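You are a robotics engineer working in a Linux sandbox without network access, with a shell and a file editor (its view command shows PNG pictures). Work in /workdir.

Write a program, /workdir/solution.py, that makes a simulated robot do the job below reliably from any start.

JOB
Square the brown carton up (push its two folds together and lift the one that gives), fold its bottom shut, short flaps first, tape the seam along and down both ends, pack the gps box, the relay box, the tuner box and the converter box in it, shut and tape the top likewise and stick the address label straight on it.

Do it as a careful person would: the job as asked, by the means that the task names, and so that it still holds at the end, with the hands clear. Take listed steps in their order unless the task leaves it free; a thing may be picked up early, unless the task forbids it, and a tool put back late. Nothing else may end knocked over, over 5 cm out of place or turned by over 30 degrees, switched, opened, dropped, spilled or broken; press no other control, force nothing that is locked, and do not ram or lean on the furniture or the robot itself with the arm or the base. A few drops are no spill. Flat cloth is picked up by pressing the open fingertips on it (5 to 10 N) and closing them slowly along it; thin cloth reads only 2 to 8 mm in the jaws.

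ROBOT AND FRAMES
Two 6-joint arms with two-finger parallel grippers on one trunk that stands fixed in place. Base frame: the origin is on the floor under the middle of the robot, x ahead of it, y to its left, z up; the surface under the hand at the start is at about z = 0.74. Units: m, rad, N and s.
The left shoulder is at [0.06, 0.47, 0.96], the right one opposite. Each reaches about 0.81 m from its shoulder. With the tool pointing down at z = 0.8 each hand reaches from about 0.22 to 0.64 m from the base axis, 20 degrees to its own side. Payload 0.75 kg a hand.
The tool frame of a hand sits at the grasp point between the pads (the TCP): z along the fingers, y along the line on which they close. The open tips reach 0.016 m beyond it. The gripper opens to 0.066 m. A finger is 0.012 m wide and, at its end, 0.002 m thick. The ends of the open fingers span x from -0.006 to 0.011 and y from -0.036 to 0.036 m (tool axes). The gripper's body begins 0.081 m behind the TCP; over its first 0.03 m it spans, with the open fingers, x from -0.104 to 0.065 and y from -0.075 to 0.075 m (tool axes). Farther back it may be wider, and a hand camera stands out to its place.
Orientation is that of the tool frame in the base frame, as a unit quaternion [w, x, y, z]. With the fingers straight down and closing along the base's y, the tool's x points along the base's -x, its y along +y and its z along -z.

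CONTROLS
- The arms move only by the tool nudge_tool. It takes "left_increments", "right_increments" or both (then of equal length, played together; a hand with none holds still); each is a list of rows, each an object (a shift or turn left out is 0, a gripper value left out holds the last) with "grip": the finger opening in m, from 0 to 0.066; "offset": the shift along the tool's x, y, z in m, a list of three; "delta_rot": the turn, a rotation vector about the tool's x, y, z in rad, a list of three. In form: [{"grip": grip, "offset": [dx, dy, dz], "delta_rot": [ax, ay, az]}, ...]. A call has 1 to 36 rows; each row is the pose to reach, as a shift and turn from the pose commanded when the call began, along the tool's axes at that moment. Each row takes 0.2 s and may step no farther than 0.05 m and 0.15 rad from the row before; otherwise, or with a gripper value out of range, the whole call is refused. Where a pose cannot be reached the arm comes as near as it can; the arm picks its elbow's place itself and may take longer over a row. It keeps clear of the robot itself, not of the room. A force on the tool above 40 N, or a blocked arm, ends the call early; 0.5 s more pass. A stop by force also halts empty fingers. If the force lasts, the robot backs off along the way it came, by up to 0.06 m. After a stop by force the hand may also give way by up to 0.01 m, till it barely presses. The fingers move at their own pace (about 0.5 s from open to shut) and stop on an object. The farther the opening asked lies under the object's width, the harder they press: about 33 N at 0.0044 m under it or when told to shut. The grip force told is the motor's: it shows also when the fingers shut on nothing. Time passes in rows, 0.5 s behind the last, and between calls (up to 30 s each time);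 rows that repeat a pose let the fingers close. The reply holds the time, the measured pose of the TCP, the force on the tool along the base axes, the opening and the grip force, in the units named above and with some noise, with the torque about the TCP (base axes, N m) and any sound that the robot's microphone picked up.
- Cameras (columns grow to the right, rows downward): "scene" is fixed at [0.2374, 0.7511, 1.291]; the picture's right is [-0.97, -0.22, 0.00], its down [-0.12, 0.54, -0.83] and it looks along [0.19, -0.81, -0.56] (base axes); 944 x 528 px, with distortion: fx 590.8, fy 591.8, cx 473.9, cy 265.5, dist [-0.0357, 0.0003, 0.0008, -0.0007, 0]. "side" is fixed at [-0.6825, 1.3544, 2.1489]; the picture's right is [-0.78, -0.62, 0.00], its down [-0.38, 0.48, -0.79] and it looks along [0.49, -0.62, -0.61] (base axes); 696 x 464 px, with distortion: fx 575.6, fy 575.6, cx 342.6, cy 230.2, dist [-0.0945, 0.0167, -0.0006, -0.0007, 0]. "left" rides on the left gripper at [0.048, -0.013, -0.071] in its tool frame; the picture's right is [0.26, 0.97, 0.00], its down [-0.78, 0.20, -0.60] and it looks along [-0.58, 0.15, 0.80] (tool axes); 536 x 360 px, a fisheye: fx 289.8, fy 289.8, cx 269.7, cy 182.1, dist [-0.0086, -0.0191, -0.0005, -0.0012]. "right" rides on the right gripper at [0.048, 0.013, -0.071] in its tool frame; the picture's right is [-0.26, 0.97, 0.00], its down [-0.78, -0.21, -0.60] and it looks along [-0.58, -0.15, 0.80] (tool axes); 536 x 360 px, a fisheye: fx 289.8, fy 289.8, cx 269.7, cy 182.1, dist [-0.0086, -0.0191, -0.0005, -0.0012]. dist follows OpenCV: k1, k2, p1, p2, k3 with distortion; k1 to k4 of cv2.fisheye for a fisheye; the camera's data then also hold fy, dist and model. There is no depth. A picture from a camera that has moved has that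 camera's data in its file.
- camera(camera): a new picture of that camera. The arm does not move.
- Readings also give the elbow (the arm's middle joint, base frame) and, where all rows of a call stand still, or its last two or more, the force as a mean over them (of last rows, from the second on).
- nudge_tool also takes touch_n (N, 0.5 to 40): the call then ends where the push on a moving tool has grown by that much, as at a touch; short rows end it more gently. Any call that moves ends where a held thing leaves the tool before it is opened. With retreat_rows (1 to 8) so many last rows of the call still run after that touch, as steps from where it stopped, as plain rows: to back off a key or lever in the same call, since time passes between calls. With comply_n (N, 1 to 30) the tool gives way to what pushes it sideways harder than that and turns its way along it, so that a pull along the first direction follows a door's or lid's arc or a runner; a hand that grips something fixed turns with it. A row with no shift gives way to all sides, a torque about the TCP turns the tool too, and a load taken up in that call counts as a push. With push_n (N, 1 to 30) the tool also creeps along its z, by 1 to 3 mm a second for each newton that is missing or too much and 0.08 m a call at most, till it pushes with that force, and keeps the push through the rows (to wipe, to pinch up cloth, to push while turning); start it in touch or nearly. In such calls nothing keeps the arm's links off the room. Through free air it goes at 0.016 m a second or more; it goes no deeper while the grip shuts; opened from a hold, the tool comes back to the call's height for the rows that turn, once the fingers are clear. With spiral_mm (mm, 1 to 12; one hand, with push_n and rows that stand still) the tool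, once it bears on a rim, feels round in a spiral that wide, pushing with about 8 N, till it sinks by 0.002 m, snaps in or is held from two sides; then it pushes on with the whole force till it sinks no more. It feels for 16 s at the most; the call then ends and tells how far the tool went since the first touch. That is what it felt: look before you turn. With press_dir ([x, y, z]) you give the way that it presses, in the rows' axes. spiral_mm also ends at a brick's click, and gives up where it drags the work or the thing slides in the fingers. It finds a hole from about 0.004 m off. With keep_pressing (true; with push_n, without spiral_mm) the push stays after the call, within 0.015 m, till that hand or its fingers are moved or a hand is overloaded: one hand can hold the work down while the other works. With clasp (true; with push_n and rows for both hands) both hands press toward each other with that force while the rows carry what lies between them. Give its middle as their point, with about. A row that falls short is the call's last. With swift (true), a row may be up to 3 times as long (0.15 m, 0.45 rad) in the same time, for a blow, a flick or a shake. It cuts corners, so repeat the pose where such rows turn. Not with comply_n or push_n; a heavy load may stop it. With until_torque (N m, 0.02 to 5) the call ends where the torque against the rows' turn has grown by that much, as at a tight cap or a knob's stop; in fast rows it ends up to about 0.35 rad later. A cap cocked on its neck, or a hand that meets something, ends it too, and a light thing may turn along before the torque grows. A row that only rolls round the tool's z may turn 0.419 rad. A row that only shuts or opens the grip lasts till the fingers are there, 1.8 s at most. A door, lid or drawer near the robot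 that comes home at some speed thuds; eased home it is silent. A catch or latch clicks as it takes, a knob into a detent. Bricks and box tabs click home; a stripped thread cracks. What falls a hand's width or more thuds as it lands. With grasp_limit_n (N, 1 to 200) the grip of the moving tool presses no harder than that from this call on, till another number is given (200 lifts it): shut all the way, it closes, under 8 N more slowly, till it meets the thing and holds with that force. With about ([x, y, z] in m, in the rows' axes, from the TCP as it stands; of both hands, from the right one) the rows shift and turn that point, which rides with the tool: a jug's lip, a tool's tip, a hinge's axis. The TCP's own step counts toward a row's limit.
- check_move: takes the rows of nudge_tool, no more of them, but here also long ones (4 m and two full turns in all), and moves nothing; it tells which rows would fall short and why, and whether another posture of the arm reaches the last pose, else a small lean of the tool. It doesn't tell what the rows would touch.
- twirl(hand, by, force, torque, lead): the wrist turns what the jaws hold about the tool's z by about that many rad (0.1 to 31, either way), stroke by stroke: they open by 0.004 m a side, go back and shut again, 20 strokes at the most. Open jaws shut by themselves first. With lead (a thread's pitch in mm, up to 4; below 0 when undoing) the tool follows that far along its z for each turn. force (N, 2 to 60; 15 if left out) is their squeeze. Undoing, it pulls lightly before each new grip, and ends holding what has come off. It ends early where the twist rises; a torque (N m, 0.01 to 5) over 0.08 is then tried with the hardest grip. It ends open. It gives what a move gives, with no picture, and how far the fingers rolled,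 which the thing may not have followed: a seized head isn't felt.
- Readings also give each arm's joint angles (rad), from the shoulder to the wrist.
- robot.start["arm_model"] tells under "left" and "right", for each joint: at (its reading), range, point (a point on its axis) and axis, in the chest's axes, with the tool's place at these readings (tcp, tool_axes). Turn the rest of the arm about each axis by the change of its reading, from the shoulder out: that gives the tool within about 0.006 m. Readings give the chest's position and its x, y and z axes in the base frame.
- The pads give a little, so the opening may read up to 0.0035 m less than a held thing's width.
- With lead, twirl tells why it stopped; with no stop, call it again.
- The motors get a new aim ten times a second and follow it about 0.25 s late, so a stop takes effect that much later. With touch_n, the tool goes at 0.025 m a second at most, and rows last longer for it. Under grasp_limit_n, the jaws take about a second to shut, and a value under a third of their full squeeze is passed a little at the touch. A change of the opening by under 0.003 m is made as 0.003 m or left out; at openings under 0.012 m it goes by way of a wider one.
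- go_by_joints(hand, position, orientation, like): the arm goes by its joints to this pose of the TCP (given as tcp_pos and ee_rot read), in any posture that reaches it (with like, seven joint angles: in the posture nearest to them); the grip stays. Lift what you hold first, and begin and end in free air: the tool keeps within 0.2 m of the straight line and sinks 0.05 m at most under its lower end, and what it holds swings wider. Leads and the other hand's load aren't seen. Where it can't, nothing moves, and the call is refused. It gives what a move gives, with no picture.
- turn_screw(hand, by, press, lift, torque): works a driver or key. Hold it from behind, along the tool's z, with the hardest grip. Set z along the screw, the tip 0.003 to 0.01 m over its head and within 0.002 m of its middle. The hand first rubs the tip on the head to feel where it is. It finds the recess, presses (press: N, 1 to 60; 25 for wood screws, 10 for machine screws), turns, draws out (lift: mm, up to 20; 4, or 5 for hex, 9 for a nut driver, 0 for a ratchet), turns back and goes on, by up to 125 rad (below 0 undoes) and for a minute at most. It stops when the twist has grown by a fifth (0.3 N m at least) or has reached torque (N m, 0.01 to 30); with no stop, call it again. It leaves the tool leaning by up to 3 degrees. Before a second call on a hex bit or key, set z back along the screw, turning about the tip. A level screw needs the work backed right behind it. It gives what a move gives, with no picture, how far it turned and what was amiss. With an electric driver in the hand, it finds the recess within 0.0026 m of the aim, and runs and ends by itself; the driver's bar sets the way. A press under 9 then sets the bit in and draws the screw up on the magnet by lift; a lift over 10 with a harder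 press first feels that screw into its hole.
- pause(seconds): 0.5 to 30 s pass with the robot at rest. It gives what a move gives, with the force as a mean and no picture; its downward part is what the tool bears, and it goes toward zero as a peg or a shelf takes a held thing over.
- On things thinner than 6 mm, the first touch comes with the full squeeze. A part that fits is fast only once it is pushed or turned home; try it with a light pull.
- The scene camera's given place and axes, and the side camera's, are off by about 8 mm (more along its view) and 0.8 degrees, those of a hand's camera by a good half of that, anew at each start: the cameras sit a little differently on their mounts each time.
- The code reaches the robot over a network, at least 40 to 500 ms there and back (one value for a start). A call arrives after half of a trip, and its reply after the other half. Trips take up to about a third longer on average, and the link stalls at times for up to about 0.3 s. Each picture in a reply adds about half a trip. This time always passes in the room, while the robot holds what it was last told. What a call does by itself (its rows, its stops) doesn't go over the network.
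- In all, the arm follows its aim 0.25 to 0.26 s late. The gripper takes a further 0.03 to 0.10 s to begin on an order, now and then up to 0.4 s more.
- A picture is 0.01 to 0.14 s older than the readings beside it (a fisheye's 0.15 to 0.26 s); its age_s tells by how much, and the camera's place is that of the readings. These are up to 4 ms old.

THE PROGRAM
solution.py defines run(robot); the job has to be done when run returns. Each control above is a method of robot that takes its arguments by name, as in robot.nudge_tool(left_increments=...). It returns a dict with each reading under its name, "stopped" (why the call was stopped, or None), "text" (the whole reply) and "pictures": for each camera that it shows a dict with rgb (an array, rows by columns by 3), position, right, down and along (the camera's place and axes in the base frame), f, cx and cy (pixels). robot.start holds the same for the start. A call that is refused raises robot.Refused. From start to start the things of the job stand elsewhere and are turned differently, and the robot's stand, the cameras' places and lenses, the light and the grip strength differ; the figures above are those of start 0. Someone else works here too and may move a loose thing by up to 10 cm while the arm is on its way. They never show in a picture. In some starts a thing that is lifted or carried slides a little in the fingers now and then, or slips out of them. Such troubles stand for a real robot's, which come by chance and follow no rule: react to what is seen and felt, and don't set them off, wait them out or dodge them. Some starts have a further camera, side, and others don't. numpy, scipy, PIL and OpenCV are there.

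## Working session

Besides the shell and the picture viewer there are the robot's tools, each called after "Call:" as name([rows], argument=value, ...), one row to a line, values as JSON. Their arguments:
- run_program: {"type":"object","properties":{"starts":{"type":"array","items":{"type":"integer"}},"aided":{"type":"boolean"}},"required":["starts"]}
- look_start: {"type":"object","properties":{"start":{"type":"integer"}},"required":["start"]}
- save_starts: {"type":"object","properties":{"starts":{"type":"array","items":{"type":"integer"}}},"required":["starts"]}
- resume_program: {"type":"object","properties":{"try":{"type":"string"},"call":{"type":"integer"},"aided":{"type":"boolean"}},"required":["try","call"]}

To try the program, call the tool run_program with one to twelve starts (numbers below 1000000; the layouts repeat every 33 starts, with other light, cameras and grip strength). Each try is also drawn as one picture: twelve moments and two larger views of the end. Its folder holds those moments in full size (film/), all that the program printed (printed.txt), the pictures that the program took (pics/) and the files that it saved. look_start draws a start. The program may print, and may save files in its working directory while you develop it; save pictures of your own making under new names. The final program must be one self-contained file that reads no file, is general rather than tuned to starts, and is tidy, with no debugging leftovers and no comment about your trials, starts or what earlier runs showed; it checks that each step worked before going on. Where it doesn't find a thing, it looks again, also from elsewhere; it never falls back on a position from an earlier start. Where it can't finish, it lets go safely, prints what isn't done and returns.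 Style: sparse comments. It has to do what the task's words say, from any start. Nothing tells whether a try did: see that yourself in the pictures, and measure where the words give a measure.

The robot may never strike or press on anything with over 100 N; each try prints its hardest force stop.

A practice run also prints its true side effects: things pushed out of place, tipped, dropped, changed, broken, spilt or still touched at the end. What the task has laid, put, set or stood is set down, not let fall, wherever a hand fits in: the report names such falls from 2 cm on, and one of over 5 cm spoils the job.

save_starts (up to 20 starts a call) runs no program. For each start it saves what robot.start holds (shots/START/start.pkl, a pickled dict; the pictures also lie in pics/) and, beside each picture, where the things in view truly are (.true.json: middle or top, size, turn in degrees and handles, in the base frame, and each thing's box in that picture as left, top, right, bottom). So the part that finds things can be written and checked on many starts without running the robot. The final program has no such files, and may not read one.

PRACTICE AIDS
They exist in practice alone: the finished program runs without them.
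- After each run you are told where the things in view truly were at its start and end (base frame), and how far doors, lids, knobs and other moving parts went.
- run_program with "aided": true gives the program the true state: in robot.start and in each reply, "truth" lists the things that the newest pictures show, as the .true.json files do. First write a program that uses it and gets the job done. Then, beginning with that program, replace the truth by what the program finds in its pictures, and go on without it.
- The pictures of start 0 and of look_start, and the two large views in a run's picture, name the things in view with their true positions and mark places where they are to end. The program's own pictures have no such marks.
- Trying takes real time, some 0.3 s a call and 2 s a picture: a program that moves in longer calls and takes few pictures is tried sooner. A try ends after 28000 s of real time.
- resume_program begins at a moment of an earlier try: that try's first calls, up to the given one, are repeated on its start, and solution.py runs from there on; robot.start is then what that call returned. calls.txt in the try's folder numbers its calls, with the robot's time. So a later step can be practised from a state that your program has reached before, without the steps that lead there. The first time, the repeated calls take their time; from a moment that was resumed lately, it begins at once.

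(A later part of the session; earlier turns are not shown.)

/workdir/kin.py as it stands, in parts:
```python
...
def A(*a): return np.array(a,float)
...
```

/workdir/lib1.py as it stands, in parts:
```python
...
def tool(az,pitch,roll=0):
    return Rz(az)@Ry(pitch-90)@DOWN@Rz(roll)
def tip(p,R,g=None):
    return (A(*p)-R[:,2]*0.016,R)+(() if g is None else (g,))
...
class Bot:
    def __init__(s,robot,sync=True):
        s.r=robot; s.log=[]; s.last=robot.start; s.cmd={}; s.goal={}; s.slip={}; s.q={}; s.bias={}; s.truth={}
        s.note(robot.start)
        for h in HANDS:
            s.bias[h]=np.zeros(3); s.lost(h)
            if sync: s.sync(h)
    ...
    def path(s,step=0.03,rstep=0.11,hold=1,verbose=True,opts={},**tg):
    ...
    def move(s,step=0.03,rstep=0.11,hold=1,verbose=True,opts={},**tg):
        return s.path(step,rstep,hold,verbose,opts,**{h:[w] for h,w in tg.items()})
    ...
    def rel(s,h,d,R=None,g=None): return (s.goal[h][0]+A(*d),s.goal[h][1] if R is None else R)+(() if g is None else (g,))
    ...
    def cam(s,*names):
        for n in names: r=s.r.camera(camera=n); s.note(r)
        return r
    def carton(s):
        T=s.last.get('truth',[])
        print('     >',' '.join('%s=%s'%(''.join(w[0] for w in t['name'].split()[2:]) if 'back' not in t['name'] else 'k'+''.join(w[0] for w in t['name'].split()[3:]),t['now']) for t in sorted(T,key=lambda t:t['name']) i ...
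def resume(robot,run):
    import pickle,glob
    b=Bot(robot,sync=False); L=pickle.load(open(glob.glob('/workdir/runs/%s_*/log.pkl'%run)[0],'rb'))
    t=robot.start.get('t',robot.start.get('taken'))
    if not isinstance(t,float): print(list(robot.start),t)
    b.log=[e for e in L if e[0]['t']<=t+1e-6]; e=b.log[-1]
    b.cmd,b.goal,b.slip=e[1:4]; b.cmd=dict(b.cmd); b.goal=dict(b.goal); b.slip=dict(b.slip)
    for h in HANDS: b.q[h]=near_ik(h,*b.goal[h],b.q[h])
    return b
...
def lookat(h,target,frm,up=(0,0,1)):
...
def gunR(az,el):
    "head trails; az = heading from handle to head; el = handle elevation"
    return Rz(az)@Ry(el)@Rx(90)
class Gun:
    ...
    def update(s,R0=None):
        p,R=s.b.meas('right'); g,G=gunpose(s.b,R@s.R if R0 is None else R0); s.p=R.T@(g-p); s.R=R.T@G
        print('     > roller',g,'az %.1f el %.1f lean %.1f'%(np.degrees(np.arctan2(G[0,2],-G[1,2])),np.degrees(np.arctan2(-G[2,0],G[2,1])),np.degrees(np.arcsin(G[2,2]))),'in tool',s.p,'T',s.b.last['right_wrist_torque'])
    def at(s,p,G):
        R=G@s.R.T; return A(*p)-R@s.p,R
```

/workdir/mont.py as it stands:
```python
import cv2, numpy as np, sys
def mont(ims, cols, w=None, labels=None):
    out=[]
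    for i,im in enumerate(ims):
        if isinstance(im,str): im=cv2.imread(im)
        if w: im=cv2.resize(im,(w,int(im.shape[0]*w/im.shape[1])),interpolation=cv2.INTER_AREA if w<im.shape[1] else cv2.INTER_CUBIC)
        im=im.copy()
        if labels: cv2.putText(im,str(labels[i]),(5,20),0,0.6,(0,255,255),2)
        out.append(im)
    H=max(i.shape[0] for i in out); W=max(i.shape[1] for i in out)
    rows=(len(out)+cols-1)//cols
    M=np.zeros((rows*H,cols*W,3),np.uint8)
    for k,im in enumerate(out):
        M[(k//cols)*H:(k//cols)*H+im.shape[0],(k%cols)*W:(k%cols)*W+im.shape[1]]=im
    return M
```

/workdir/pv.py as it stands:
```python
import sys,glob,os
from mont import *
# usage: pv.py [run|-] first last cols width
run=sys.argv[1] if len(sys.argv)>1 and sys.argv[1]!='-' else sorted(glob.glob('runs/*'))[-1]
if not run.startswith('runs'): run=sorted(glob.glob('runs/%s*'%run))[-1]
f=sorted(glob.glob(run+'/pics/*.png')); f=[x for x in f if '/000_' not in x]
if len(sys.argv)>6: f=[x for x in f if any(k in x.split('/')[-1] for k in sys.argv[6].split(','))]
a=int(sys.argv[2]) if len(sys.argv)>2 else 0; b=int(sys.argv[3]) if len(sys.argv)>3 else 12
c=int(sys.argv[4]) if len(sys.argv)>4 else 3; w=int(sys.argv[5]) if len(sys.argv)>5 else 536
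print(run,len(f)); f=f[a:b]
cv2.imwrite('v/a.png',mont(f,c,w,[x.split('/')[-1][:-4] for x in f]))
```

View /workdir/v/a.png

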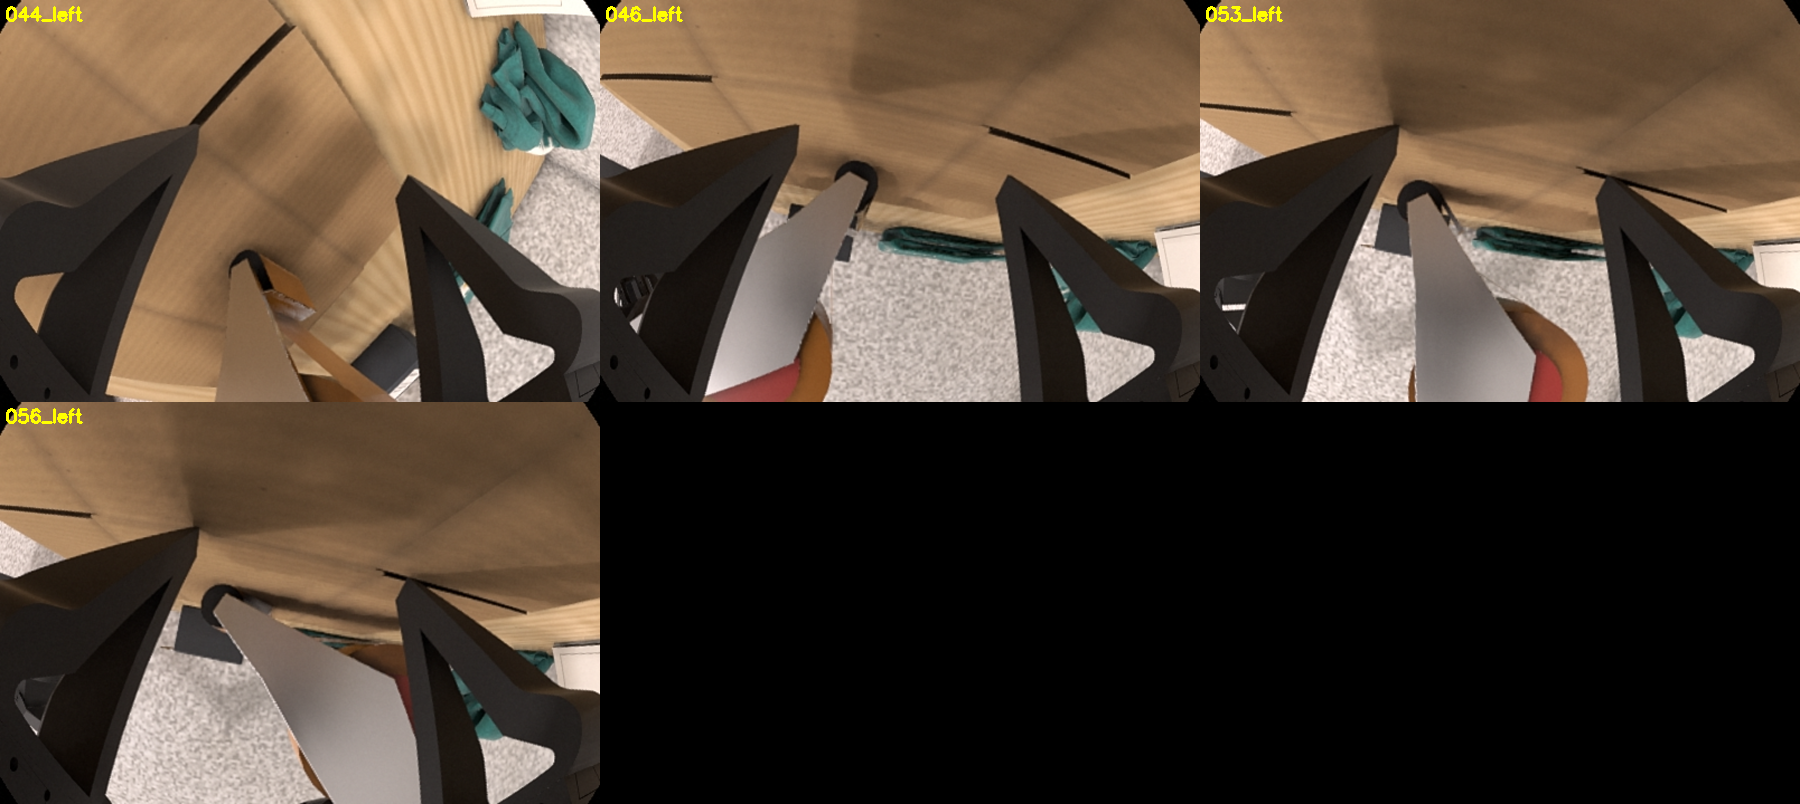

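```bash
cd /workdir; tail -9 runs/022_start0/calls.txt; sed -i 's/^def resume(robot,run):/def safe(f):\n    def run(robot):\n        try: f(robot)\n        except Exception:\n            import traceback; print(traceback.format_exc()[-400:])\n        finally: Bot.me.save()\n    return run\ndef resume(robot,run):/; s/s.r=robot; s.log=\[\];/Bot.me=s; s.r=robot; s.log=[];/' lib1.py
cat > e2.py <<'E'
@safe
def run(robot):
    b=resume(robot,'020')
    b.cam('left')
    g=Gun(b,gunR(0,35))
    b.move(left=b.rel('left',(0,0,0.04)),right=b.rel('right',(0,0,0.04)))
    b.move(left=tip((0.42,-0.05,0.79),tool(-90,45)),right=g.at((0.44,-0.162,0.80),gunR(0,80))); b.cam('left'); g.update()
    b.move(left=tip((0.42,-0.05,0.752),tool(-90,45)),right=g.at((0.44,-0.162,0.785),gunR(0,116))); g.update()
    b.move(right=g.at((0.44,-0.162,0.77),gunR(0,116))); g.update()
    for i in range(3):
        b.move(step=0.004,right=b.rel('right',(0,0,-0.005))); g.update()
    b.cam('left')
    for i in range(3):
        b.move(step=0.005,right=b.rel('right',(-0.03,0,0))); g.update(); b.carton()
    b.cam('left','right')
    b.move(left=b.rel('left',(0,0,0.05)))
    b.move(left=lookat('left',(0.42,-0.16,0.75),(0.42,0.0,0.90)))
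    b.cam('left')
    b.move(step=0.005,right=b.rel('right',(0,0,0.04))); g.update(); b.carton()
    b.cam('left')
E
./mk e2.py
```

```text
36 53.6 s nudge_tool
37 55.4 s nudge_tool
38 57.3 s nudge_tool
39 59.2 s nudge_tool
40 59.5 s camera
41 61.3 s nudge_tool
42 63.0 s nudge_tool
43 63.2 s camera
44 64.9 s nudge_tool
```

Call:
resume_program(try="runs/020_start0", call=29, aided=true)

```text
start 0: the program ran to its end; ended at 70 s after 20 calls; force stops 0; side effects: pc gun is still touched; picture: runs/023_start0/film.png
truly, at the start (base frame, m): brown carton middle [0.408, -0.013, 0.742], turned -90.0 degrees; gps box middle [0.335, 0.333, 0.76], turned -81.0 degrees; brown carton inside top [0.363, -0.013, 0.818], turned -90.0 degrees; relay box middle [0.357, 0.245, 0.757], turned -81.0 degrees; tuner box middle [0.456, 0.355, 0.756], turned -81.0 degrees; converter box middle [0.477, 0.264, 0.762], turned -81.0 degrees; address label middle [0.342, -0.528, 0.815], turned -90.0 degrees; black order tray middle [0.409, 0.299, 0.747], turned -81.0 degrees; brown carton front bottom flap middle [0.319, -0.013, 0.742], turned to 0.0 degrees (shut 90.0, open 0.0); brown carton left wall middle [0.408, 0.022, 0.748], turned to 2.0 degrees (shut 90.0, open 0.0); brown carton left bottom flap middle [0.323, 0.022, 0.748], turned to 0.0 degrees (shut 90.0, open 0.0); brown carton back bottom flap middle [0.319, -0.163, 0.751], turned to 0.0 degrees (shut 90.0, open 0.0); brown carton left top flap middle [0.493, 0.022, 0.748], turned to 0.0 degrees (shut 90.0, open 0.0); brown carton back wall middle [0.408, -0.163, 0.751], turned to 178.0 degrees (shut 90.0, open 0.0); brown carton front top flap middle [0.497, -0.013, 0.742], turned to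 0.0 degrees (shut 90.0, open 0.0); brown carton back top flap middle [0.497, -0.163, 0.751], turned to 0.0 degrees (shut 90.0, open 0.0)
truly, at the end (base frame, m): brown carton middle [0.413, -0.025, 0.742], turned -89.0 degrees; gps box middle [0.335, 0.333, 0.76], turned -81.0 degrees; brown carton inside top [0.369, -0.025, 0.818], turned -89.0 degrees; relay box middle [0.357, 0.245, 0.757], turned -81.0 degrees; tuner box middle [0.456, 0.355, 0.756], turned -81.0 degrees; converter box middle [0.477, 0.264, 0.762], turned -81.0 degrees; address label middle [0.342, -0.528, 0.815], turned -90.0 degrees; red tape gun middle [0.458, -0.161, 0.889], turned -180.0 degrees; brown carton left wall middle [0.413, 0.011, 0.748], turned to 2.0 degrees (shut 90.0, open 0.0); brown carton front top flap middle [0.502, -0.024, 0.742], turned to 0.0 degrees (shut 90.0, open 0.0); brown carton left top flap middle [0.498, 0.011, 0.748], turned to 0.0 degrees (shut 90.0, open 0.0); brown carton back wall middle [0.415, -0.174, 0.751], turned to 178.0 degrees (shut 90.0, open 0.0); brown carton front bottom flap middle [0.324, -0.025, 0.742], turned to 0.1 degrees (shut 90.0, open 0.0); brown carton left bottom flap middle [0.328, 0.01, 0.748], turned to 0.0 degrees (shut 90.0, open 0.0); brown carton back top flap middle [0.504, -0.173, 0.751], turned to 0.5 degrees (shut 90.0, open 0.0); brown carton back bottom flap middle [0.326, -0.175, 0.751], turned to 0.4 degrees (shut 90.0, open 0.0)
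truly, parts that move: brown carton front bottom flap turns from 90 (shut) to 0 (open) degrees: 0 at the start, 0 to 0.1 on the way, 0.1 at the end; brown carton left wall turns from 90 (shut) to 0 (open) degrees: 2 at the start, 2 to 2 on the way, 2 at the end; brown carton left bottom flap turns from 90 (shut) to 0 (open) degrees: 0 at the start, 0 to 0 on the way, 0 at the end; brown carton back bottom flap turns from 90 (shut) to 0 (open) degrees: 0 at the start, 0 to 0.4 on the way, 0.4 at the end; brown carton left top flap turns from 90 (shut) to 0 (open) degrees: 0 at the start, 0 to 0 on the way, 0 at the end; brown carton back wall turns from 90 (shut) to 0 (open) degrees: 178 at the start, 178 to 178 on the way, 178 at the end; brown carton front top flap turns from 90 (shut) to 0 (open) degrees: 0 at the start, 0 to 0 on the way, 0 at the end; brown carton back top flap turns from 90 (shut) to 0 (open) degrees: 0 at the start, 0 to 0.5 on the way, 0.5 at the end
-3.6 -7.4] rerr [-0.6 -0.   0.4] F [-6.7, -1.6, -3.8] w 0.0218
     > roller [ 0.4299 -0.1766  0.7828] az 1.6 el 116.8 lean 2.0 in tool [-0.1716 -0.0322  0.0685] T [0.03, -0.13, -0.09]
  r t 51.0 p [ 0.552  -0.158   0.9148] err [ 0.8 -3.  -6.1] rerr [-0.9  0.6  0.1] F [-5.3, -1.4, -1.7] w 0.0218
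     > roller [ 0.4409 -0.165   0.7645] az -1.0 el 116.2 lean 1.0 in tool [-0.1703 -0.0306  0.0709] T [-0.06, 0.11, 0.09]
  r t 52.4 p [ 0.5537 -0.1572  0.9147] err [ 2.5 -2.2 -1.2] rerr [-0.6  0.6 -0.4] F [2.3, 0.1, 0.8] w 0.0218
     > roller [ 0.442  -0.1599  0.7645] az -3.1 el 116.2 lean 1.0 in tool [-0.1695 -0.0314  0.0729] T [-0.06, 0.33, 0.14]
  r t 53.7 p [ 0.5546 -0.157   0.9121] err [ 3.4 -2.   1.2] rerr [-0.1  1.2 -0.9] F [0.7, 0.2, 3.2] w 0.0218
     > roller [ 0.4398 -0.1636  0.7647] az -0.2 el 117.4 lean 0.0 in tool [-0.1714 -0.0328  0.067 ] T [0.07, 0.52, 0.09]
  r t 55.2 p [ 0.5543 -0.1567  0.9087] err [ 3.1 -1.7  2.8] rerr [ 0.   2.1 -1.6] F [2.9, 0.0, 3.6] w 0.0218
     > roller [ 0.4365 -0.1597  0.7643] az -1.7 el 118.7 lean -0.0 in tool [-0.17   -0.0342  0.0683] T [0.1, 0.66, 0.06]
  r t 57.7 p [ 0.5237 -0.1572  0.9011] err [ 2.5 -2.2 -4.8] rerr [-0.4  4.  -1.9] F [7.4, 1.1, 0.2] w 0.0218
     > roller [ 0.4001 -0.1566  0.7636] az -3.9 el 121.4 lean 1.0 in tool [-0.1666 -0.0371  0.0709] T [0.07, 0.73, 0.14]
     > kw=178.0 lw=2.0 [([0.413, -0.024, 0.742], -89.0, 0)]
  r t 59.9 p [ 0.4921 -0.1557  0.9017] err [ 0.9 -0.7 -4.2] rerr [-0.6  3.4 -1.7] F [6.9, 1.3, -0.9] w 0.0218
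     > roller [ 0.3703 -0.1602  0.7642] az -0.4 el 121.2 lean 0.0 in tool [-0.1673 -0.037   0.0665] T [0.08, 0.61, 0.13]
     > kw=178.0 lw=2.0 [([0.413, -0.025, 0.742], -89.0, 0)]
  r t 62.0 p [ 0.4627 -0.1559  0.9019] err [ 1.5 -0.9 -4. ] rerr [-0.6  3.  -1.5] F [6.0, 1.6, -2.3] w 0.0218
     > roller [ 0.3432 -0.1564  0.7641] az -1.8 el 120.6 lean 0.0 in tool [-0.1644 -0.0365  0.07  ] T [0.04, 0.61, 0.1]
     > kw=178.0 lw=2.0 [([0.413, -0.025, 0.742], -89.0, 0)]
  l t 64.0 p [ 0.4179 -0.0377  0.8056] err [-2.1  1.  -7.7] rerr [ 0.7  0.3 -0.2] F [3.0, -3.6, -3.0] w 0.0659
  l t 66.9 p [ 0.4209 -0.0618  0.8381] err [-1.1  0.  -1.2] rerr [-0.   0.3 -0.1] F [-3.7, 5.5, -0.3] w 0.0659
  r t 69.8 p [ 0.4598 -0.156   0.9333] err [ -1.4  -1.  -12.6] rerr [-1.   0.4  0.6] F [-0.1, 1.4, -6.9] w 0.0218
     > roller [ 0.3498 -0.161   0.7856] az 0.0 el 116.8 lean -0.0 in tool [-0.1664 -0.0316  0.0723] T [0.02, -0.12, -0.12]
     > kw=178.0 lw=2.0 [([0.413, -0.025, 0.742], -89.0, 0)]
```

```bash
cd /workdir; head -18 $(ls -d runs/* | tail -1)/printed.txt; python3 pv.py - 1 12 3 600
```

```text
     > roller [ 0.4222 -0.162   0.7651] az -2.0 el 35.7 lean 0.0 in tool [-0.186   0.0038  0.0809] T [-0.11, -0.39, 0.02]
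  l t 45.1 p [0.4174 0.0018 0.7896] err [-2.6  1.5 -7.7] rerr [ 0.6  0.7 -0.2] F [3.2, -3.4, -2.6] w 0.0659
  r t 45.1 p [ 0.2578 -0.1571  0.9221] err [-2.  -0.5 -4.2] rerr [-0.7  1.9 -0.2] F [0.2, 0.0, -8.0] w 0.0218
  l t 47.4 p [ 0.4204 -0.0395  0.8015] err [ 0.4 -0.8  0.2] rerr [-0.  -0.3 -0.3] F [-1.1, 2.2, 0.9] w 0.0659
  r t 47.4 p [ 0.4125 -0.1621  0.9959] err [-1.6 -2.  -5.3] rerr [-0.6  0.8 -0.1] F [-4.1, -1.9, -4.7] w 0.0218
     > roller [ 0.4082 -0.1636  0.8103] az 7.1 el 83.5 lean -1.0 in tool [-0.1676 -0.0219  0.0768] T [-0.02, 0.09, -0.11]
  l t 49.9 p [ 0.4213 -0.0423  0.773 ] err [ 1.3 -3.6  9.7] rerr [-1.   0.1  0.3] F [-4.2, 6.5, 10.1] w 0.0659
  r t 49.9 p [ 0.5429 -0.1613  0.9317] err [-0.6 -3.6 -7.4] rerr [-0.6 -0.   0.4] F [-6.7, -1.6, -3.8] w 0.0218
     > roller [ 0.4299 -0.1766  0.7828] az 1.6 el 116.8 lean 2.0 in tool [-0.1716 -0.0322  0.0685] T [0.03, -0.13, -0.09]
  r t 51.0 p [ 0.552  -0.158   0.9148] err [ 0.8 -3.  -6.1] rerr [-0.9  0.6  0.1] F [-5.3, -1.4, -1.7] w 0.0218
     > roller [ 0.4409 -0.165   0.7645] az -1.0 el 116.2 lean 1.0 in tool [-0.1703 -0.0306  0.0709] T [-0.06, 0.11, 0.09]
  r t 52.4 p [ 0.5537 -0.1572  0.9147] err [ 2.5 -2.2 -1.2] rerr [-0.6  0.6 -0.4] F [2.3, 0.1, 0.8] w 0.0218
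     > roller [ 0.442  -0.1599  0.7645] az -3.1 el 116.2 lean 1.0 in tool [-0.1695 -0.0314  0.0729] T [-0.06, 0.33, 0.14]
  r t 53.7 p [ 0.5546 -0.157   0.9121] err [ 3.4 -2.   1.2] rerr [-0.1  1.2 -0.9] F [0.7, 0.2, 3.2] w 0.0218
     > roller [ 0.4398 -0.1636  0.7647] az -0.2 el 117.4 lean 0.0 in tool [-0.1714 -0.0328  0.067 ] T [0.07, 0.52, 0.09]
  r t 55.2 p [ 0.5543 -0.1567  0.9087] err [ 3.1 -1.7  2.8] rerr [ 0.   2.1 -1.6] F [2.9, 0.0, 3.6] w 0.0218
     > roller [ 0.4365 -0.1597  0.7643] az -1.7 el 118.7 lean -0.0 in tool [-0.17   -0.0342  0.0683] T [0.1, 0.66, 0.06]
  r t 57.7 p [ 0.5237 -0.1572  0.9011] err [ 2.5 -2.2 -4.8] rerr [-0.4  4.  -1.9] F [7.4, 1.1, 0.2] w 0.0218
runs/023_start0 7
```

View /workdir/v/a.png

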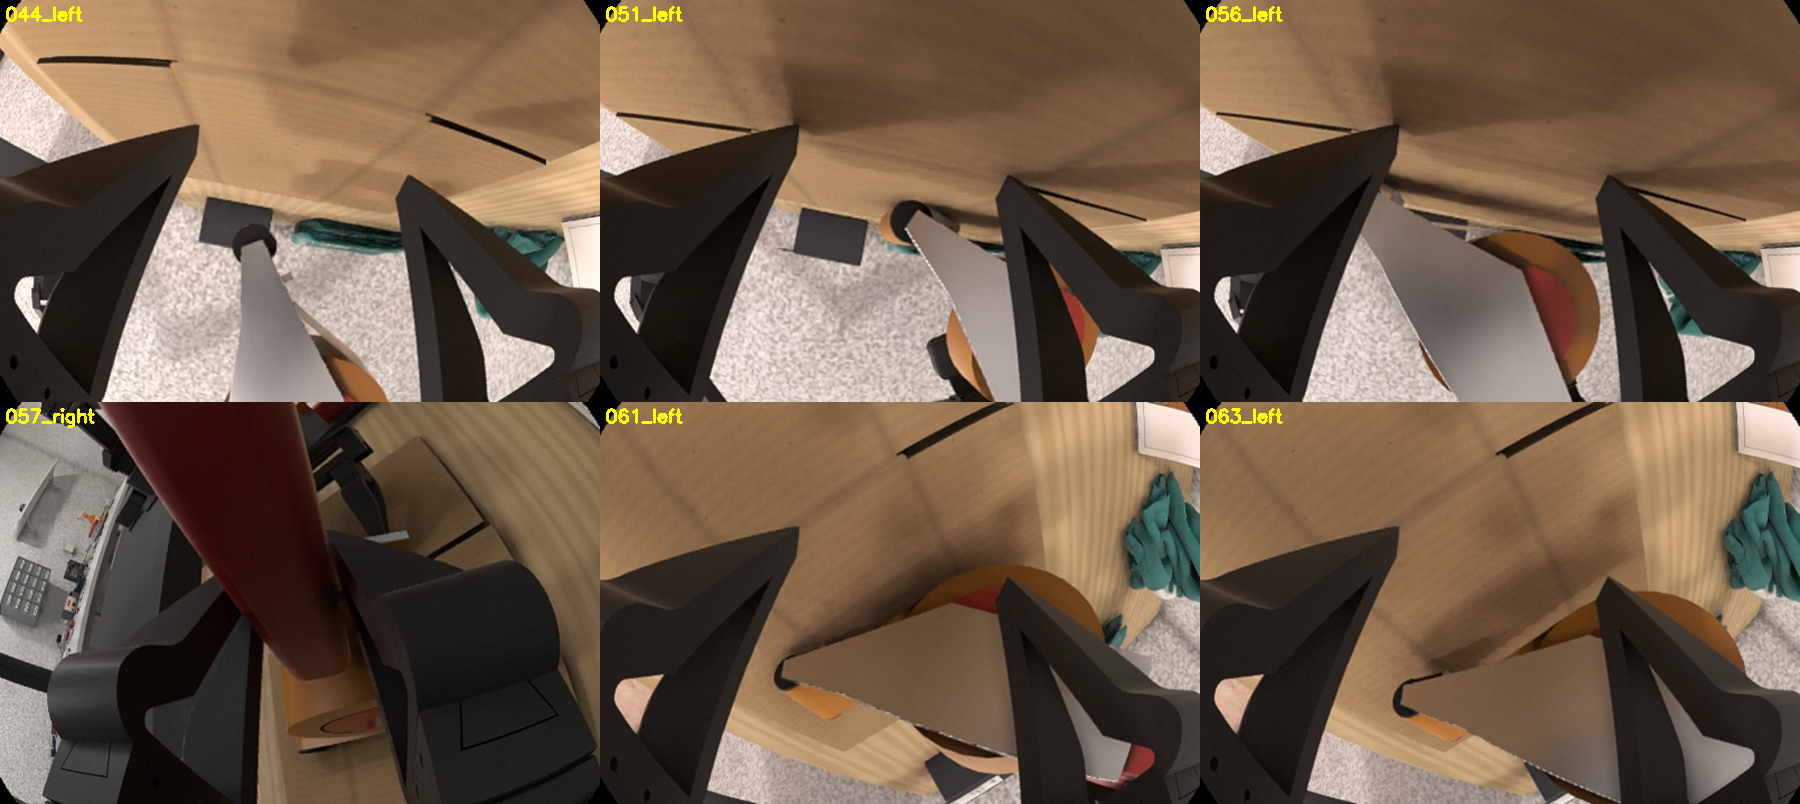

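```bash
cd /workdir
tail -5 runs/018_start0/calls.txt
cat > e1.py <<'E'
@safe
def run(robot):
    b=resume(robot,'018')
    b.cam('scene')
    B=A(0.408,-0.123,0.7435); R=tool(90,60)
    def P(a,dz): return tip(B+A(0,-0.15*np.cos(np.radians(a))+0.02,0.15*np.sin(np.radians(a))+0.0035+0.003+dz),R,0.05)
    b.path(right=[b.rel('right',(0,-0.01,0.04)),P(67,0.03),P(67,0.005)]); b.carton()
    b.move(step=0.004,right=P(67,-0.004)); b.carton()
    b.path(step=0.01,right=[P(a,-0.004) for a in (72,78,84,90)]); b.carton()
    b.path(left=[b.rel('left',(0,0.02,0.01)),b.rel('left',(0,0.08,0.10))]); b.carton()
    b.path(step=0.01,right=[P(a,-0.004) for a in (96,102,108,113)]); b.carton()
    b.cam('scene','left')
    b.path(step=0.01,right=[P(a,-0.002) for a in (108,102,96,90)]); b.carton()
    b.move(step=0.01,right=P(90,0.03)); b.carton()
    b.cam('scene','left')
E
./mk e1.py
```

```text
28 39.5 s camera
29 39.8 s camera
30 41.8 s nudge_tool
31 45.6 s pause
32 45.8 s camera
```

Call:
resume_program(try="runs/018_start0", call=30, aided=true)

```text
start 0: the program ran to its end; ended at 58 s after 12 calls; force stops 0; side effects: none; picture: runs/024_start0/film.png
truly, at the start (base frame, m): brown carton middle [0.408, -0.013, 0.742], turned -90.0 degrees; gps box middle [0.335, 0.333, 0.76], turned -81.0 degrees; brown carton inside top [0.363, -0.013, 0.818], turned -90.0 degrees; relay box middle [0.357, 0.245, 0.757], turned -81.0 degrees; tuner box middle [0.456, 0.355, 0.756], turned -81.0 degrees; converter box middle [0.477, 0.264, 0.762], turned -81.0 degrees; address label middle [0.342, -0.528, 0.815], turned -90.0 degrees; black order tray middle [0.409, 0.299, 0.747], turned -81.0 degrees; brown carton front bottom flap middle [0.319, -0.013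, 0.742], turned to 0.0 degrees (shut 90.0, open 0.0); brown carton left wall middle [0.408, 0.022, 0.748], turned to 2.0 degrees (shut 90.0, open 0.0); brown carton left bottom flap middle [0.323, 0.022, 0.748], turned to 0.0 degrees (shut 90.0, open 0.0); brown carton back bottom flap middle [0.319, -0.163, 0.751], turned to 0.0 degrees (shut 90.0, open 0.0); brown carton left top flap middle [0.493, 0.022, 0.748], turned to 0.0 degrees (shut 90.0, open 0.0); brown carton back wall middle [0.408, -0.163, 0.751], turned to 178.0 degrees (shut 90.0, open 0.0); brown carton front top flap middle [0.497, -0.013, 0.742], turned to 0.0 degrees (shut 90.0, open 0.0); brown carton back top flap middle [0.497, -0.163, 0.751], turned to 0.0 degrees (shut 90.0, open 0.0)
truly, at the end (base frame, m): brown carton middle [0.405, -0.013, 0.742], turned -89.0 degrees; gps box middle [0.335, 0.333, 0.76], turned -81.0 degrees; brown carton inside top [0.36, -0.014, 0.818], turned -89.0 degrees; relay box middle [0.357, 0.247, 0.757], turned -80.0 degrees; tuner box middle [0.456, 0.355, 0.756], turned -81.0 degrees; converter box middle [0.477, 0.264, 0.762], turned -81.0 degrees; address label middle [0.342, -0.528, 0.815], turned -90.0 degrees; brown carton back wall middle [0.406, -0.138, 0.83], turned to 146.0 degrees (shut 90.0, open 0.0); brown carton back top flap middle [0.495, -0.136, 0.83], turned to 0.0 degrees (shut 90.0, open 0.0); brown carton back bottom flap middle [0.318, -0.139, 0.83], turned to 0.0 degrees (shut 90.0, open 0.0); black order tray middle [0.409, 0.299, 0.747], turned -81.0 degrees; brown carton left wall middle [0.404, 0.036, 0.787], turned to 34.0 degrees (shut 90.0, open 0.0); brown carton left bottom flap middle [0.319, 0.035, 0.787], turned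 to 0.0 degrees (shut 90.0, open 0.0); brown carton left top flap middle [0.489, 0.037, 0.787], turned to 0.0 degrees (shut 90.0, open 0.0); brown carton right bottom flap middle [0.322, -0.188, 0.784], turned to -0.0 degrees (shut 90.0, open 0.0); brown carton front top flap middle [0.494, -0.012, 0.742], turned to -0.0 degrees (shut 90.0, open 0.0)
truly, parts that move: brown carton front bottom flap turns from 90 (shut) to 0 (open) degrees: 0 at the start, 0 to 0 on the way, 0 at the end; brown carton left wall turns from 90 (shut) to 0 (open) degrees: 2 at the start, 2 to 90.5 on the way, 34 at the end; brown carton left bottom flap turns from 90 (shut) to 0 (open) degrees: 0 at the start, 0 to 0 on the way, 0 at the end; brown carton back bottom flap turns from 90 (shut) to 0 (open) degrees: 0 at the start, 0 to 0 on the way, 0 at the end; brown carton left top flap turns from 90 (shut) to 0 (open) degrees: 0 at the start, 0 to 0 on the way, 0 at the end; brown carton back wall turns from 90 (shut) to 0 (open) degrees: 178 at the start, 89.5 to 178 on the way, 146 at the end; brown carton front top flap turns from 90 (shut) to 0 (open) degrees: 0 at the start, 0 to 0 on the way, -0 at the end; brown carton back top flap turns from 90 (shut) to 0 (open) degrees: 0 at the start, 0 to 0 on the way, 0 at the end
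  r t 43.9 p [ 0.4071 -0.1696  0.9072] err [-0.9  0.   0.3] rerr [-0.  -0.1  0.3] F [1.0, 0.6, 2.6] w 0.0499
     > kw=145.7 lw=34.3 rw=34.3 [([0.406, -0.013, 0.744], -90.0, 1)]
  r t 45.5 p [ 0.4073 -0.1697  0.8977] err [-0.7 -0.1 -0.2] rerr [-0.  -0.1  0.5] F [1.1, 0.2, 1.9] w 0.0499
     > kw=145.7 lw=34.3 rw=34.3 [([0.406, -0.013, 0.744], -90.0, 1)]
  r t 48.0 p [ 0.4079 -0.1117  0.9089] err [-0.1 -0.7 -1. ] rerr [-0.1  0.1  0.1] F [-2.9, -3.6, 0.0] w 0.0499
     > kw=145.7 lw=34.3 rw=34.3 [([0.406, -0.013, 0.744], -90.0, 1)]
  l t 49.9 p [0.4082 0.1885 0.8543] err [ 0.2 -0.4 -3.4] rerr [ 0.2  0.3 -0. ] F [2.6, -1.8, -2.9] w 0.0
     > kw=146.0 lw=34.0 rw=34.0 [([0.405, -0.013, 0.742], -89.0, 0)]
  r t 52.4 p [ 0.4086 -0.0525  0.8971] err [ 0.6 -0.1 -0.8] rerr [-0.1 -0.1  0.1] F [-3.8, -3.3, 0.6] w 0.0499
     > kw=146.0 lw=34.0 rw=34.0 [([0.405, -0.013, 0.742], -89.0, 0)]
  r t 55.7 p [ 0.408  -0.1112  0.9078] err [ 0.  -0.2 -4.1] rerr [-0.5  0.6  0.4] F [4.9, 3.2, -1.0] w 0.0499
     > kw=146.0 lw=34.0 rw=34.0 [([0.405, -0.013, 0.742], -89.0, 0)]
  r t 57.4 p [ 0.4089 -0.1113  0.9405] err [ 0.9 -0.3 -3.4] rerr [-0.6  0.4  0.1] F [0.4, 0.4, -2.8] w 0.0499
     > kw=146.0 lw=34.0 rw=34.0 [([0.405, -0.013, 0.742], -89.0, 0)]
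```

```bash
cd /workdir; cat > e1.py <<'E'
@safe
def run(robot):
    b=resume(robot,'024')
    b.cam('scene')
    R=tool(90,60,90)
    def P(a,dz=0,dy=0):
        c=A(*b.truth['brown carton']['centre']); B=c+A(0,-0.11,0.0015); a=np.radians(a)
        # top fingertip rests 45 mm left of the fold
        t=B+A(0,-0.15*np.cos(a)+0.048+dy,0.15*np.sin(a)+0.0035+dz)
        return tip(t-0.033*A(0,np.sin(np.radians(60)),np.cos(np.radians(60))),R,0.066)
    def ang(): return b.truth['brown carton left wall']['now']
    for amax in (90,110,125,140):
        a0=ang(); c=A(*b.truth['brown carton']['centre'])
        b.path(left=[tip(c+A(0,0.14,0.05),tool(-90,60)),tip(c+A(0,0.114,0.005),tool(-90,60))],right=[P(a0,0.06,-0.03),P(a0,0.01,-0.025)],verbose=False)
        b.path(step=0.012,right=[P(a,0.008) for a in np.linspace(a0,max(a0,72),5)]); b.carton()
        a0=max(a0,72)
        b.move(right=P(a0,-0.004)); b.carton()
        b.move(left=b.rel('left',(0,0.08,0.12)),verbose=False); b.carton()
        W=[P(a,-0.004) for a in np.linspace(a0,amax,6)]
        b.path(step=0.012,right=W); b.carton()
        b.path(step=0.012,right=[P(a,-0.002) for a in np.linspace(amax,amax-35,4)]); b.carton()
        b.path(step=0.012,right=[b.rel('right',(0,0,0.008))]+[P(a,0.012,-0.02) for a in np.linspace(amax-35,30,6)],hold=8); b.carton()
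        b.move(right=b.rel('right',(0,-0.02,0.12)),hold=8,verbose=False); b.carton()
        b.cam('scene')
E
./mk e1.py; tail -3 runs/024_start0/calls.txt
```

```text
40 57.4 s nudge_tool
41 57.6 s camera
42 57.9 s camera
```

Call:
resume_program(try="runs/024_start0", call=40, aided=true)

```text
start 0: the program ran to its end; ended at 158 s after 37 calls; force stops 2, the hardest at 50 N; side effects: none; picture: runs/025_start0/film.png
truly, at the start (base frame, m): brown carton middle [0.408, -0.013, 0.742], turned -90.0 degrees; gps box middle [0.335, 0.333, 0.76], turned -81.0 degrees; brown carton inside top [0.363, -0.013, 0.818], turned -90.0 degrees; relay box middle [0.357, 0.245, 0.757], turned -81.0 degrees; tuner box middle [0.456, 0.355, 0.756], turned -81.0 degrees; converter box middle [0.477, 0.264, 0.762], turned -81.0 degrees; address label middle [0.342, -0.528, 0.815], turned -90.0 degrees; black order tray middle [0.409, 0.299, 0.747], turned -81.0 degrees; brown carton front bottom flap middle [0.319, -0.013, 0.742], turned to 0.0 degrees (shut 90.0, open 0.0); brown carton left wall middle [0.408, 0.022, 0.748], turned to 2.0 degrees (shut 90.0, open 0.0); brown carton left bottom flap middle [0.323, 0.022, 0.748], turned to 0.0 degrees (shut 90.0, open 0.0); brown carton back bottom flap middle [0.319, -0.163, 0.751], turned to 0.0 degrees (shut 90.0, open 0.0); brown carton left top flap middle [0.493, 0.022, 0.748], turned to 0.0 degrees (shut 90.0, open 0.0); brown carton back wall middle [0.408, -0.163, 0.751], turned to 178.0 degrees (shut 90.0, open 0.0); brown carton front top flap middle [0.497, -0.013, 0.742], turned to 0.0 degrees (shut 90.0, open 0.0); brown carton back top flap middle [0.497, -0.163, 0.751], turned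 to 0.0 degrees (shut 90.0, open 0.0)
truly, at the end (base frame, m): brown carton middle [0.453, -0.085, 0.742], turned -81.0 degrees; gps box middle [0.34, 0.333, 0.76], turned -80.0 degrees; relay box middle [0.363, 0.248, 0.757], turned -78.0 degrees; tuner box middle [0.461, 0.357, 0.756], turned -81.0 degrees; converter box middle [0.483, 0.267, 0.762], turned -81.0 degrees; address label middle [0.342, -0.528, 0.815], turned -90.0 degrees; black order tray middle [0.415, 0.302, 0.747], turned -80.0 degrees; brown carton back wall middle [0.455, -0.097, 0.895], turned to 94.8 degrees (shut 90.0, open 0.0); brown carton back bottom flap middle [0.367, -0.11, 0.895], turned to 0.0 degrees (shut 90.0, open 0.0); brown carton back top flap middle [0.543, -0.083, 0.895], turned to 0.0 degrees (shut 90.0, open 0.0); brown carton left wall middle [0.437, 0.02, 0.819], turned to 85.2 degrees (shut 90.0, open 0.0); brown carton left top flap middle [0.521, 0.033, 0.819], turned to 0.1 degrees (shut 90.0, open 0.0); brown carton right wall middle [0.471, -0.201, 0.818], turned to 85.2 degrees (shut 90.0, open 0.0); brown carton left bottom flap middle [0.353, 0.006, 0.819], turned to 1.1 degrees (shut 90.0, open 0.0); brown carton right bottom flap middle [0.387, -0.214, 0.818], turned to -0.0 degrees (shut 90.0, open 0.0); brown carton right top flap middle [0.555, -0.188, 0.818], turned to -0.0 degrees (shut 90.0, open 0.0)
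truly, parts that move: brown carton front bottom flap turns from 90 (shut) to 0 (open) degrees: 0 at the start, 0 to 0 on the way, 0 at the end; brown carton left wall turns from 90 (shut) to 0 (open) degrees: 2 at the start, 2 to 135 on the way, 85.2 at the end; brown carton left bottom flap turns from 90 (shut) to 0 (open) degrees: 0 at the start, 0 to 2.2 on the way, 1.1 at the end; brown carton back bottom flap turns from 90 (shut) to 0 (open) degrees: 0 at the start, 0 to 0 on the way, 0 at the end; brown carton left top flap turns from 90 (shut) to 0 (open) degrees: 0 at the start, 0 to 0.1 on the way, 0.1 at the end; brown carton back wall turns from 90 (shut) to 0 (open) degrees: 178 at the start, 45 to 178 on the way, 94.8 at the end; brown carton front top flap turns from 90 (shut) to 0 (open) degrees: 0 at the start, 0 to 0.2 on the way, 0.2 at the end; brown carton back top flap turns from 90 (shut) to 0 (open) degrees: 0 at the start, 0 to 0 on the way, 0 at the end
.1  0.7] F [-4.5, -4.3, 3.6] w 0.0655
     > kw=48.1 lw=131.9 rw=131.9 [([0.427, 0.06, 0.742], -82.0, 0)]
EXTRA {'stops so far': '1, the hardest at 40 N'}
  r t 123.0 p [ 0.4313 -0.0315  0.9206] err [ 4.3  7.1 28.2] rerr [ 2.  -2.6  0. ] F [3.3, 4.1, 7.5] w 0.0651
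     > kw=78.0 lbf=1.1 lw=102.0 rw=102.0 [([0.438, 0.024, 0.742], -87.0, 0)]
EXTRA {'stops so far': '1, the hardest at 40 N'}
  r t 129.5 p [ 0.4445 -0.2218  0.8465] err [ 6.5  2.7 15.1] rerr [ 1.1 -1.9 -0.1] F [0.4, -0.1, 1.5] w 0.0659
     > kw=105.1 lbf=1.1 lw=74.9 rw=74.9 [([0.44, 0.024, 0.742], -86.0, 0)]
EXTRA {'stops so far': '1, the hardest at 40 N'}
     > kw=105.1 lbf=1.1 lw=74.9 rw=74.9 [([0.44, 0.024, 0.742], -86.0, 0)]
EXTRA {'stops so far': '1, the hardest at 40 N'}
EXTRA {'stops so far': '1, the hardest at 40 N'}
  r t 137.7 p [ 0.4443 -0.1156  0.9151] err [ 4.3  2.1 17.9] rerr [ 0.9 -1.9 -0.1] F [-4.3, -2.8, 0.6] w 0.0659
     > kw=108.7 lbf=1.1 lw=71.3 rw=71.3 [([0.44, 0.02, 0.742], -86.0, 0)]
EXTRA {'stops so far': '1, the hardest at 40 N'}
  r t 138.8 p [ 0.4469 -0.114   0.9148] err [ 6.9  3.7 29.6] rerr [ 2.2 -2.  -1.1] F [-2.7, -4.8, 18.6] w 0.0655
     > kw=107.5 lbf=1.1 lw=72.5 rw=72.5 [([0.441, 0.02, 0.742], -86.0, 0)]
EXTRA {'stops so far': '1, the hardest at 40 N'}
     > kw=117.5 lbf=1.1 lw=62.5 rw=62.5 [([0.44, 0.039, 0.742], -85.0, 0)]
EXTRA {'stops so far': '1, the hardest at 40 N'}
  r t 145.1 p [0.4595 0.0533 0.8929] err [19.5 -2.  56.1] rerr [ 2.6 -5.   1.4] F [-12.8, -21.3, 25.4] w 0.0659
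     > kw=45.0 lbf=1.3 lw=135.0 rw=135.0 [([0.464, 0.045, 0.755], -80.0, 7)]
EXTRA {'stops so far': '1, the hardest at 40 N'}
  r t 148.4 p [ 0.4692 -0.012   0.9148] err [ 5.2  2.8 14.6] rerr [ 0.5 -2.2  0.8] F [6.9, 5.4, 0.2] w 0.0659
     > kw=68.1 lbf=1.1 lw=111.9 rw=111.9 [([0.459, 0.015, 0.744], -80.0, 3)]
EXTRA {'stops so far': '2, the hardest at 50 N', 'stopped in row 24 (right hand)': 'the force on the tool passed its limit at 50 N (the readings are from after the stop); the commanded pose is now the measured one'}
STOPPED stopped in row 24 (right hand): the force on the tool passed its limit at 50 N (the readings are from after the stop); the commanded pose is now the measured one
  r t 153.8 p [ 0.465  -0.1843  0.9228] err [0. 0. 0.] rerr [0. 0. 0.] F [-2.7, -1.8, -1.3] w 0.0628
     > kw=92.1 lw=87.9 rw=87.9 [([0.453, -0.085, 0.742], -81.0, 0)]
EXTRA {'stops so far': '2, the hardest at 50 N'}
     > kw=94.8 lbf=1.1 lw=85.2 rw=85.2 [([0.453, -0.085, 0.742], -81.0, 0)]
```

```bash
cd /workdir; cat $(ls -d runs/* | tail -1)/printed.txt | head -34
```

```text
  r t 65.8 p [ 0.4088 -0.1632  0.8952] err [ 2.8 -3.3  0.2] rerr [-0.2  0.1 -0.2] F [-3.7, -4.3, -0.5] w 0.0659
     > kw=113.0 lw=67.1 rw=67.1 [([0.407, -0.018, 0.742], -90.0, 0)]
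  r t 66.9 p [ 0.409  -0.1648  0.8836] err [ 2.  -1.9  0.6] rerr [ 0.   0.  -0.1] F [1.5, -0.6, 2.5] w 0.0659
     > kw=115.5 lw=64.5 rw=64.5 [([0.407, -0.018, 0.742], -90.0, 0)]
     > kw=126.0 lw=54.0 rw=54.0 [([0.406, 0.001, 0.745], -89.0, 2)]
  r t 71.2 p [ 0.4061 -0.098   0.8915] err [ 0.1 -0.4 -1.9] rerr [-0.1  0.1  0.1] F [-3.2, -2.8, 0.0] w 0.0659
     > kw=126.6 lw=53.4 rw=53.4 [([0.405, 0.067, 0.747], -90.0, 3)]
  r t 75.1 p [ 0.406  -0.1187  0.8666] err [ 1.  -1.1 -3.6] rerr [-0.5  0.2  0.3] F [5.5, 3.6, -1.9] w 0.0659
     > kw=135.4 lbf=1.6 lw=44.6 rw=44.6 [([0.405, 0.075, 0.742], -87.0, 0)]
  r t 80.2 p [ 0.4063 -0.1733  0.8319] err [1.3 0.2 0.5] rerr [-0.1 -0.1 -0.1] F [0.1, 0.4, 1.9] w 0.0659
     > kw=144.8 lbf=1.6 lw=35.2 rw=35.2 [([0.405, 0.075, 0.742], -87.0, 0)]
     > kw=144.8 lbf=1.6 lw=35.2 rw=35.2 [([0.405, 0.075, 0.742], -87.0, 0)]
  r t 89.5 p [ 0.4082 -0.0757  0.8945] err [ 3.2 -3.8 -0.5] rerr [-0.3  0.1 -0.4] F [-3.5, -4.6, 0.0] w 0.0659
     > kw=114.9 lbf=2.2 lw=65.1 rw=65.1 [([0.409, 0.073, 0.742], -84.0, 0)]
  r t 90.6 p [ 0.4112 -0.0733  0.8823] err [ 2.2 -1.4 -0.7] rerr [-0.3 -0.2  0.2] F [-2.3, -3.9, 1.1] w 0.0659
     > kw=116.8 lbf=2.2 lw=63.2 rw=63.2 [([0.41, 0.075, 0.742], -83.0, 0)]
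     > kw=116.9 lw=63.1 rw=63.1 [([0.411, 0.075, 0.742], -83.0, 0)]
  r t 95.7 p [0.4127 0.0266 0.8833] err [ 1.7 -1.1  2. ] rerr [-0.1 -0.3  0.2] F [-3.9, -6.0, 1.7] w 0.0659
     > kw=69.5 lbf=1.4 lw=110.5 rw=110.5 [([0.418, 0.074, 0.742], -81.0, 0)]
  r t 98.6 p [ 0.4216 -0.0663  0.8837] err [ 3.6 -2.9 -3.5] rerr [-0.1  0.2 -0.2] F [4.0, 3.1, -1.3] w 0.0659
     > kw=114.4 lw=65.6 rw=65.6 [([0.415, 0.077, 0.742], -81.0, 0)]
  r t 103.6 p [ 0.4161 -0.1732  0.8311] err [ 1.1 -1.7 -0.3] rerr [ 0.   0.  -0.1] F [0.9, 0.5, 1.6] w 0.0659
     > kw=142.2 lw=37.8 rw=37.8 [([0.413, 0.078, 0.742], -83.0, 0)]
     > kw=142.6 lbf=1.4 lw=37.4 rw=37.4 [([0.413, 0.078, 0.742], -83.0, 0)]
EXTRA {'stops so far': '1, the hardest at 40 N', 'stopped in row 7 (left hand)': 'the force on the tool passed its limit at 40 N (the readings are from after the stop); the commanded pose is now the measured one'}
STOPPED stopped in row 7 (left hand): the force on the tool passed its limit at 40 N (the readings are from after the stop); the commanded pose is now the measured one
EXTRA {'stops so far': '1, the hardest at 40 N'}
  r t 112.6 p [ 0.4194 -0.0696  0.9119] err [ 6.4 -0.7 16.9] rerr [ 0.9 -2.1 -0.3] F [-4.2, -3.4, -1.1] w 0.0659
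     > kw=112.4 lbf=1.4 lw=67.6 rw=67.6 [([0.414, 0.076, 0.742], -81.0, 0)]
EXTRA {'stops so far': '1, the hardest at 40 N'}
  r t 113.7 p [ 0.4241 -0.0698  0.9099] err [10.1 -0.9 26.9] rerr [ 1.6 -2.4 -0.7] F [-1.9, -4.5, 12.8] w 0.0659
     > kw=113.3 lbf=1.4 lw=66.7 rw=66.7 [([0.415, 0.078, 0.742], -80.0, 0)]
EXTRA {'stops so far': '1, the hardest at 40 N'}
     > kw=113.6 lw=66.4 rw=66.4 [([0.416, 0.078, 0.742], -80.0, 0)]
```

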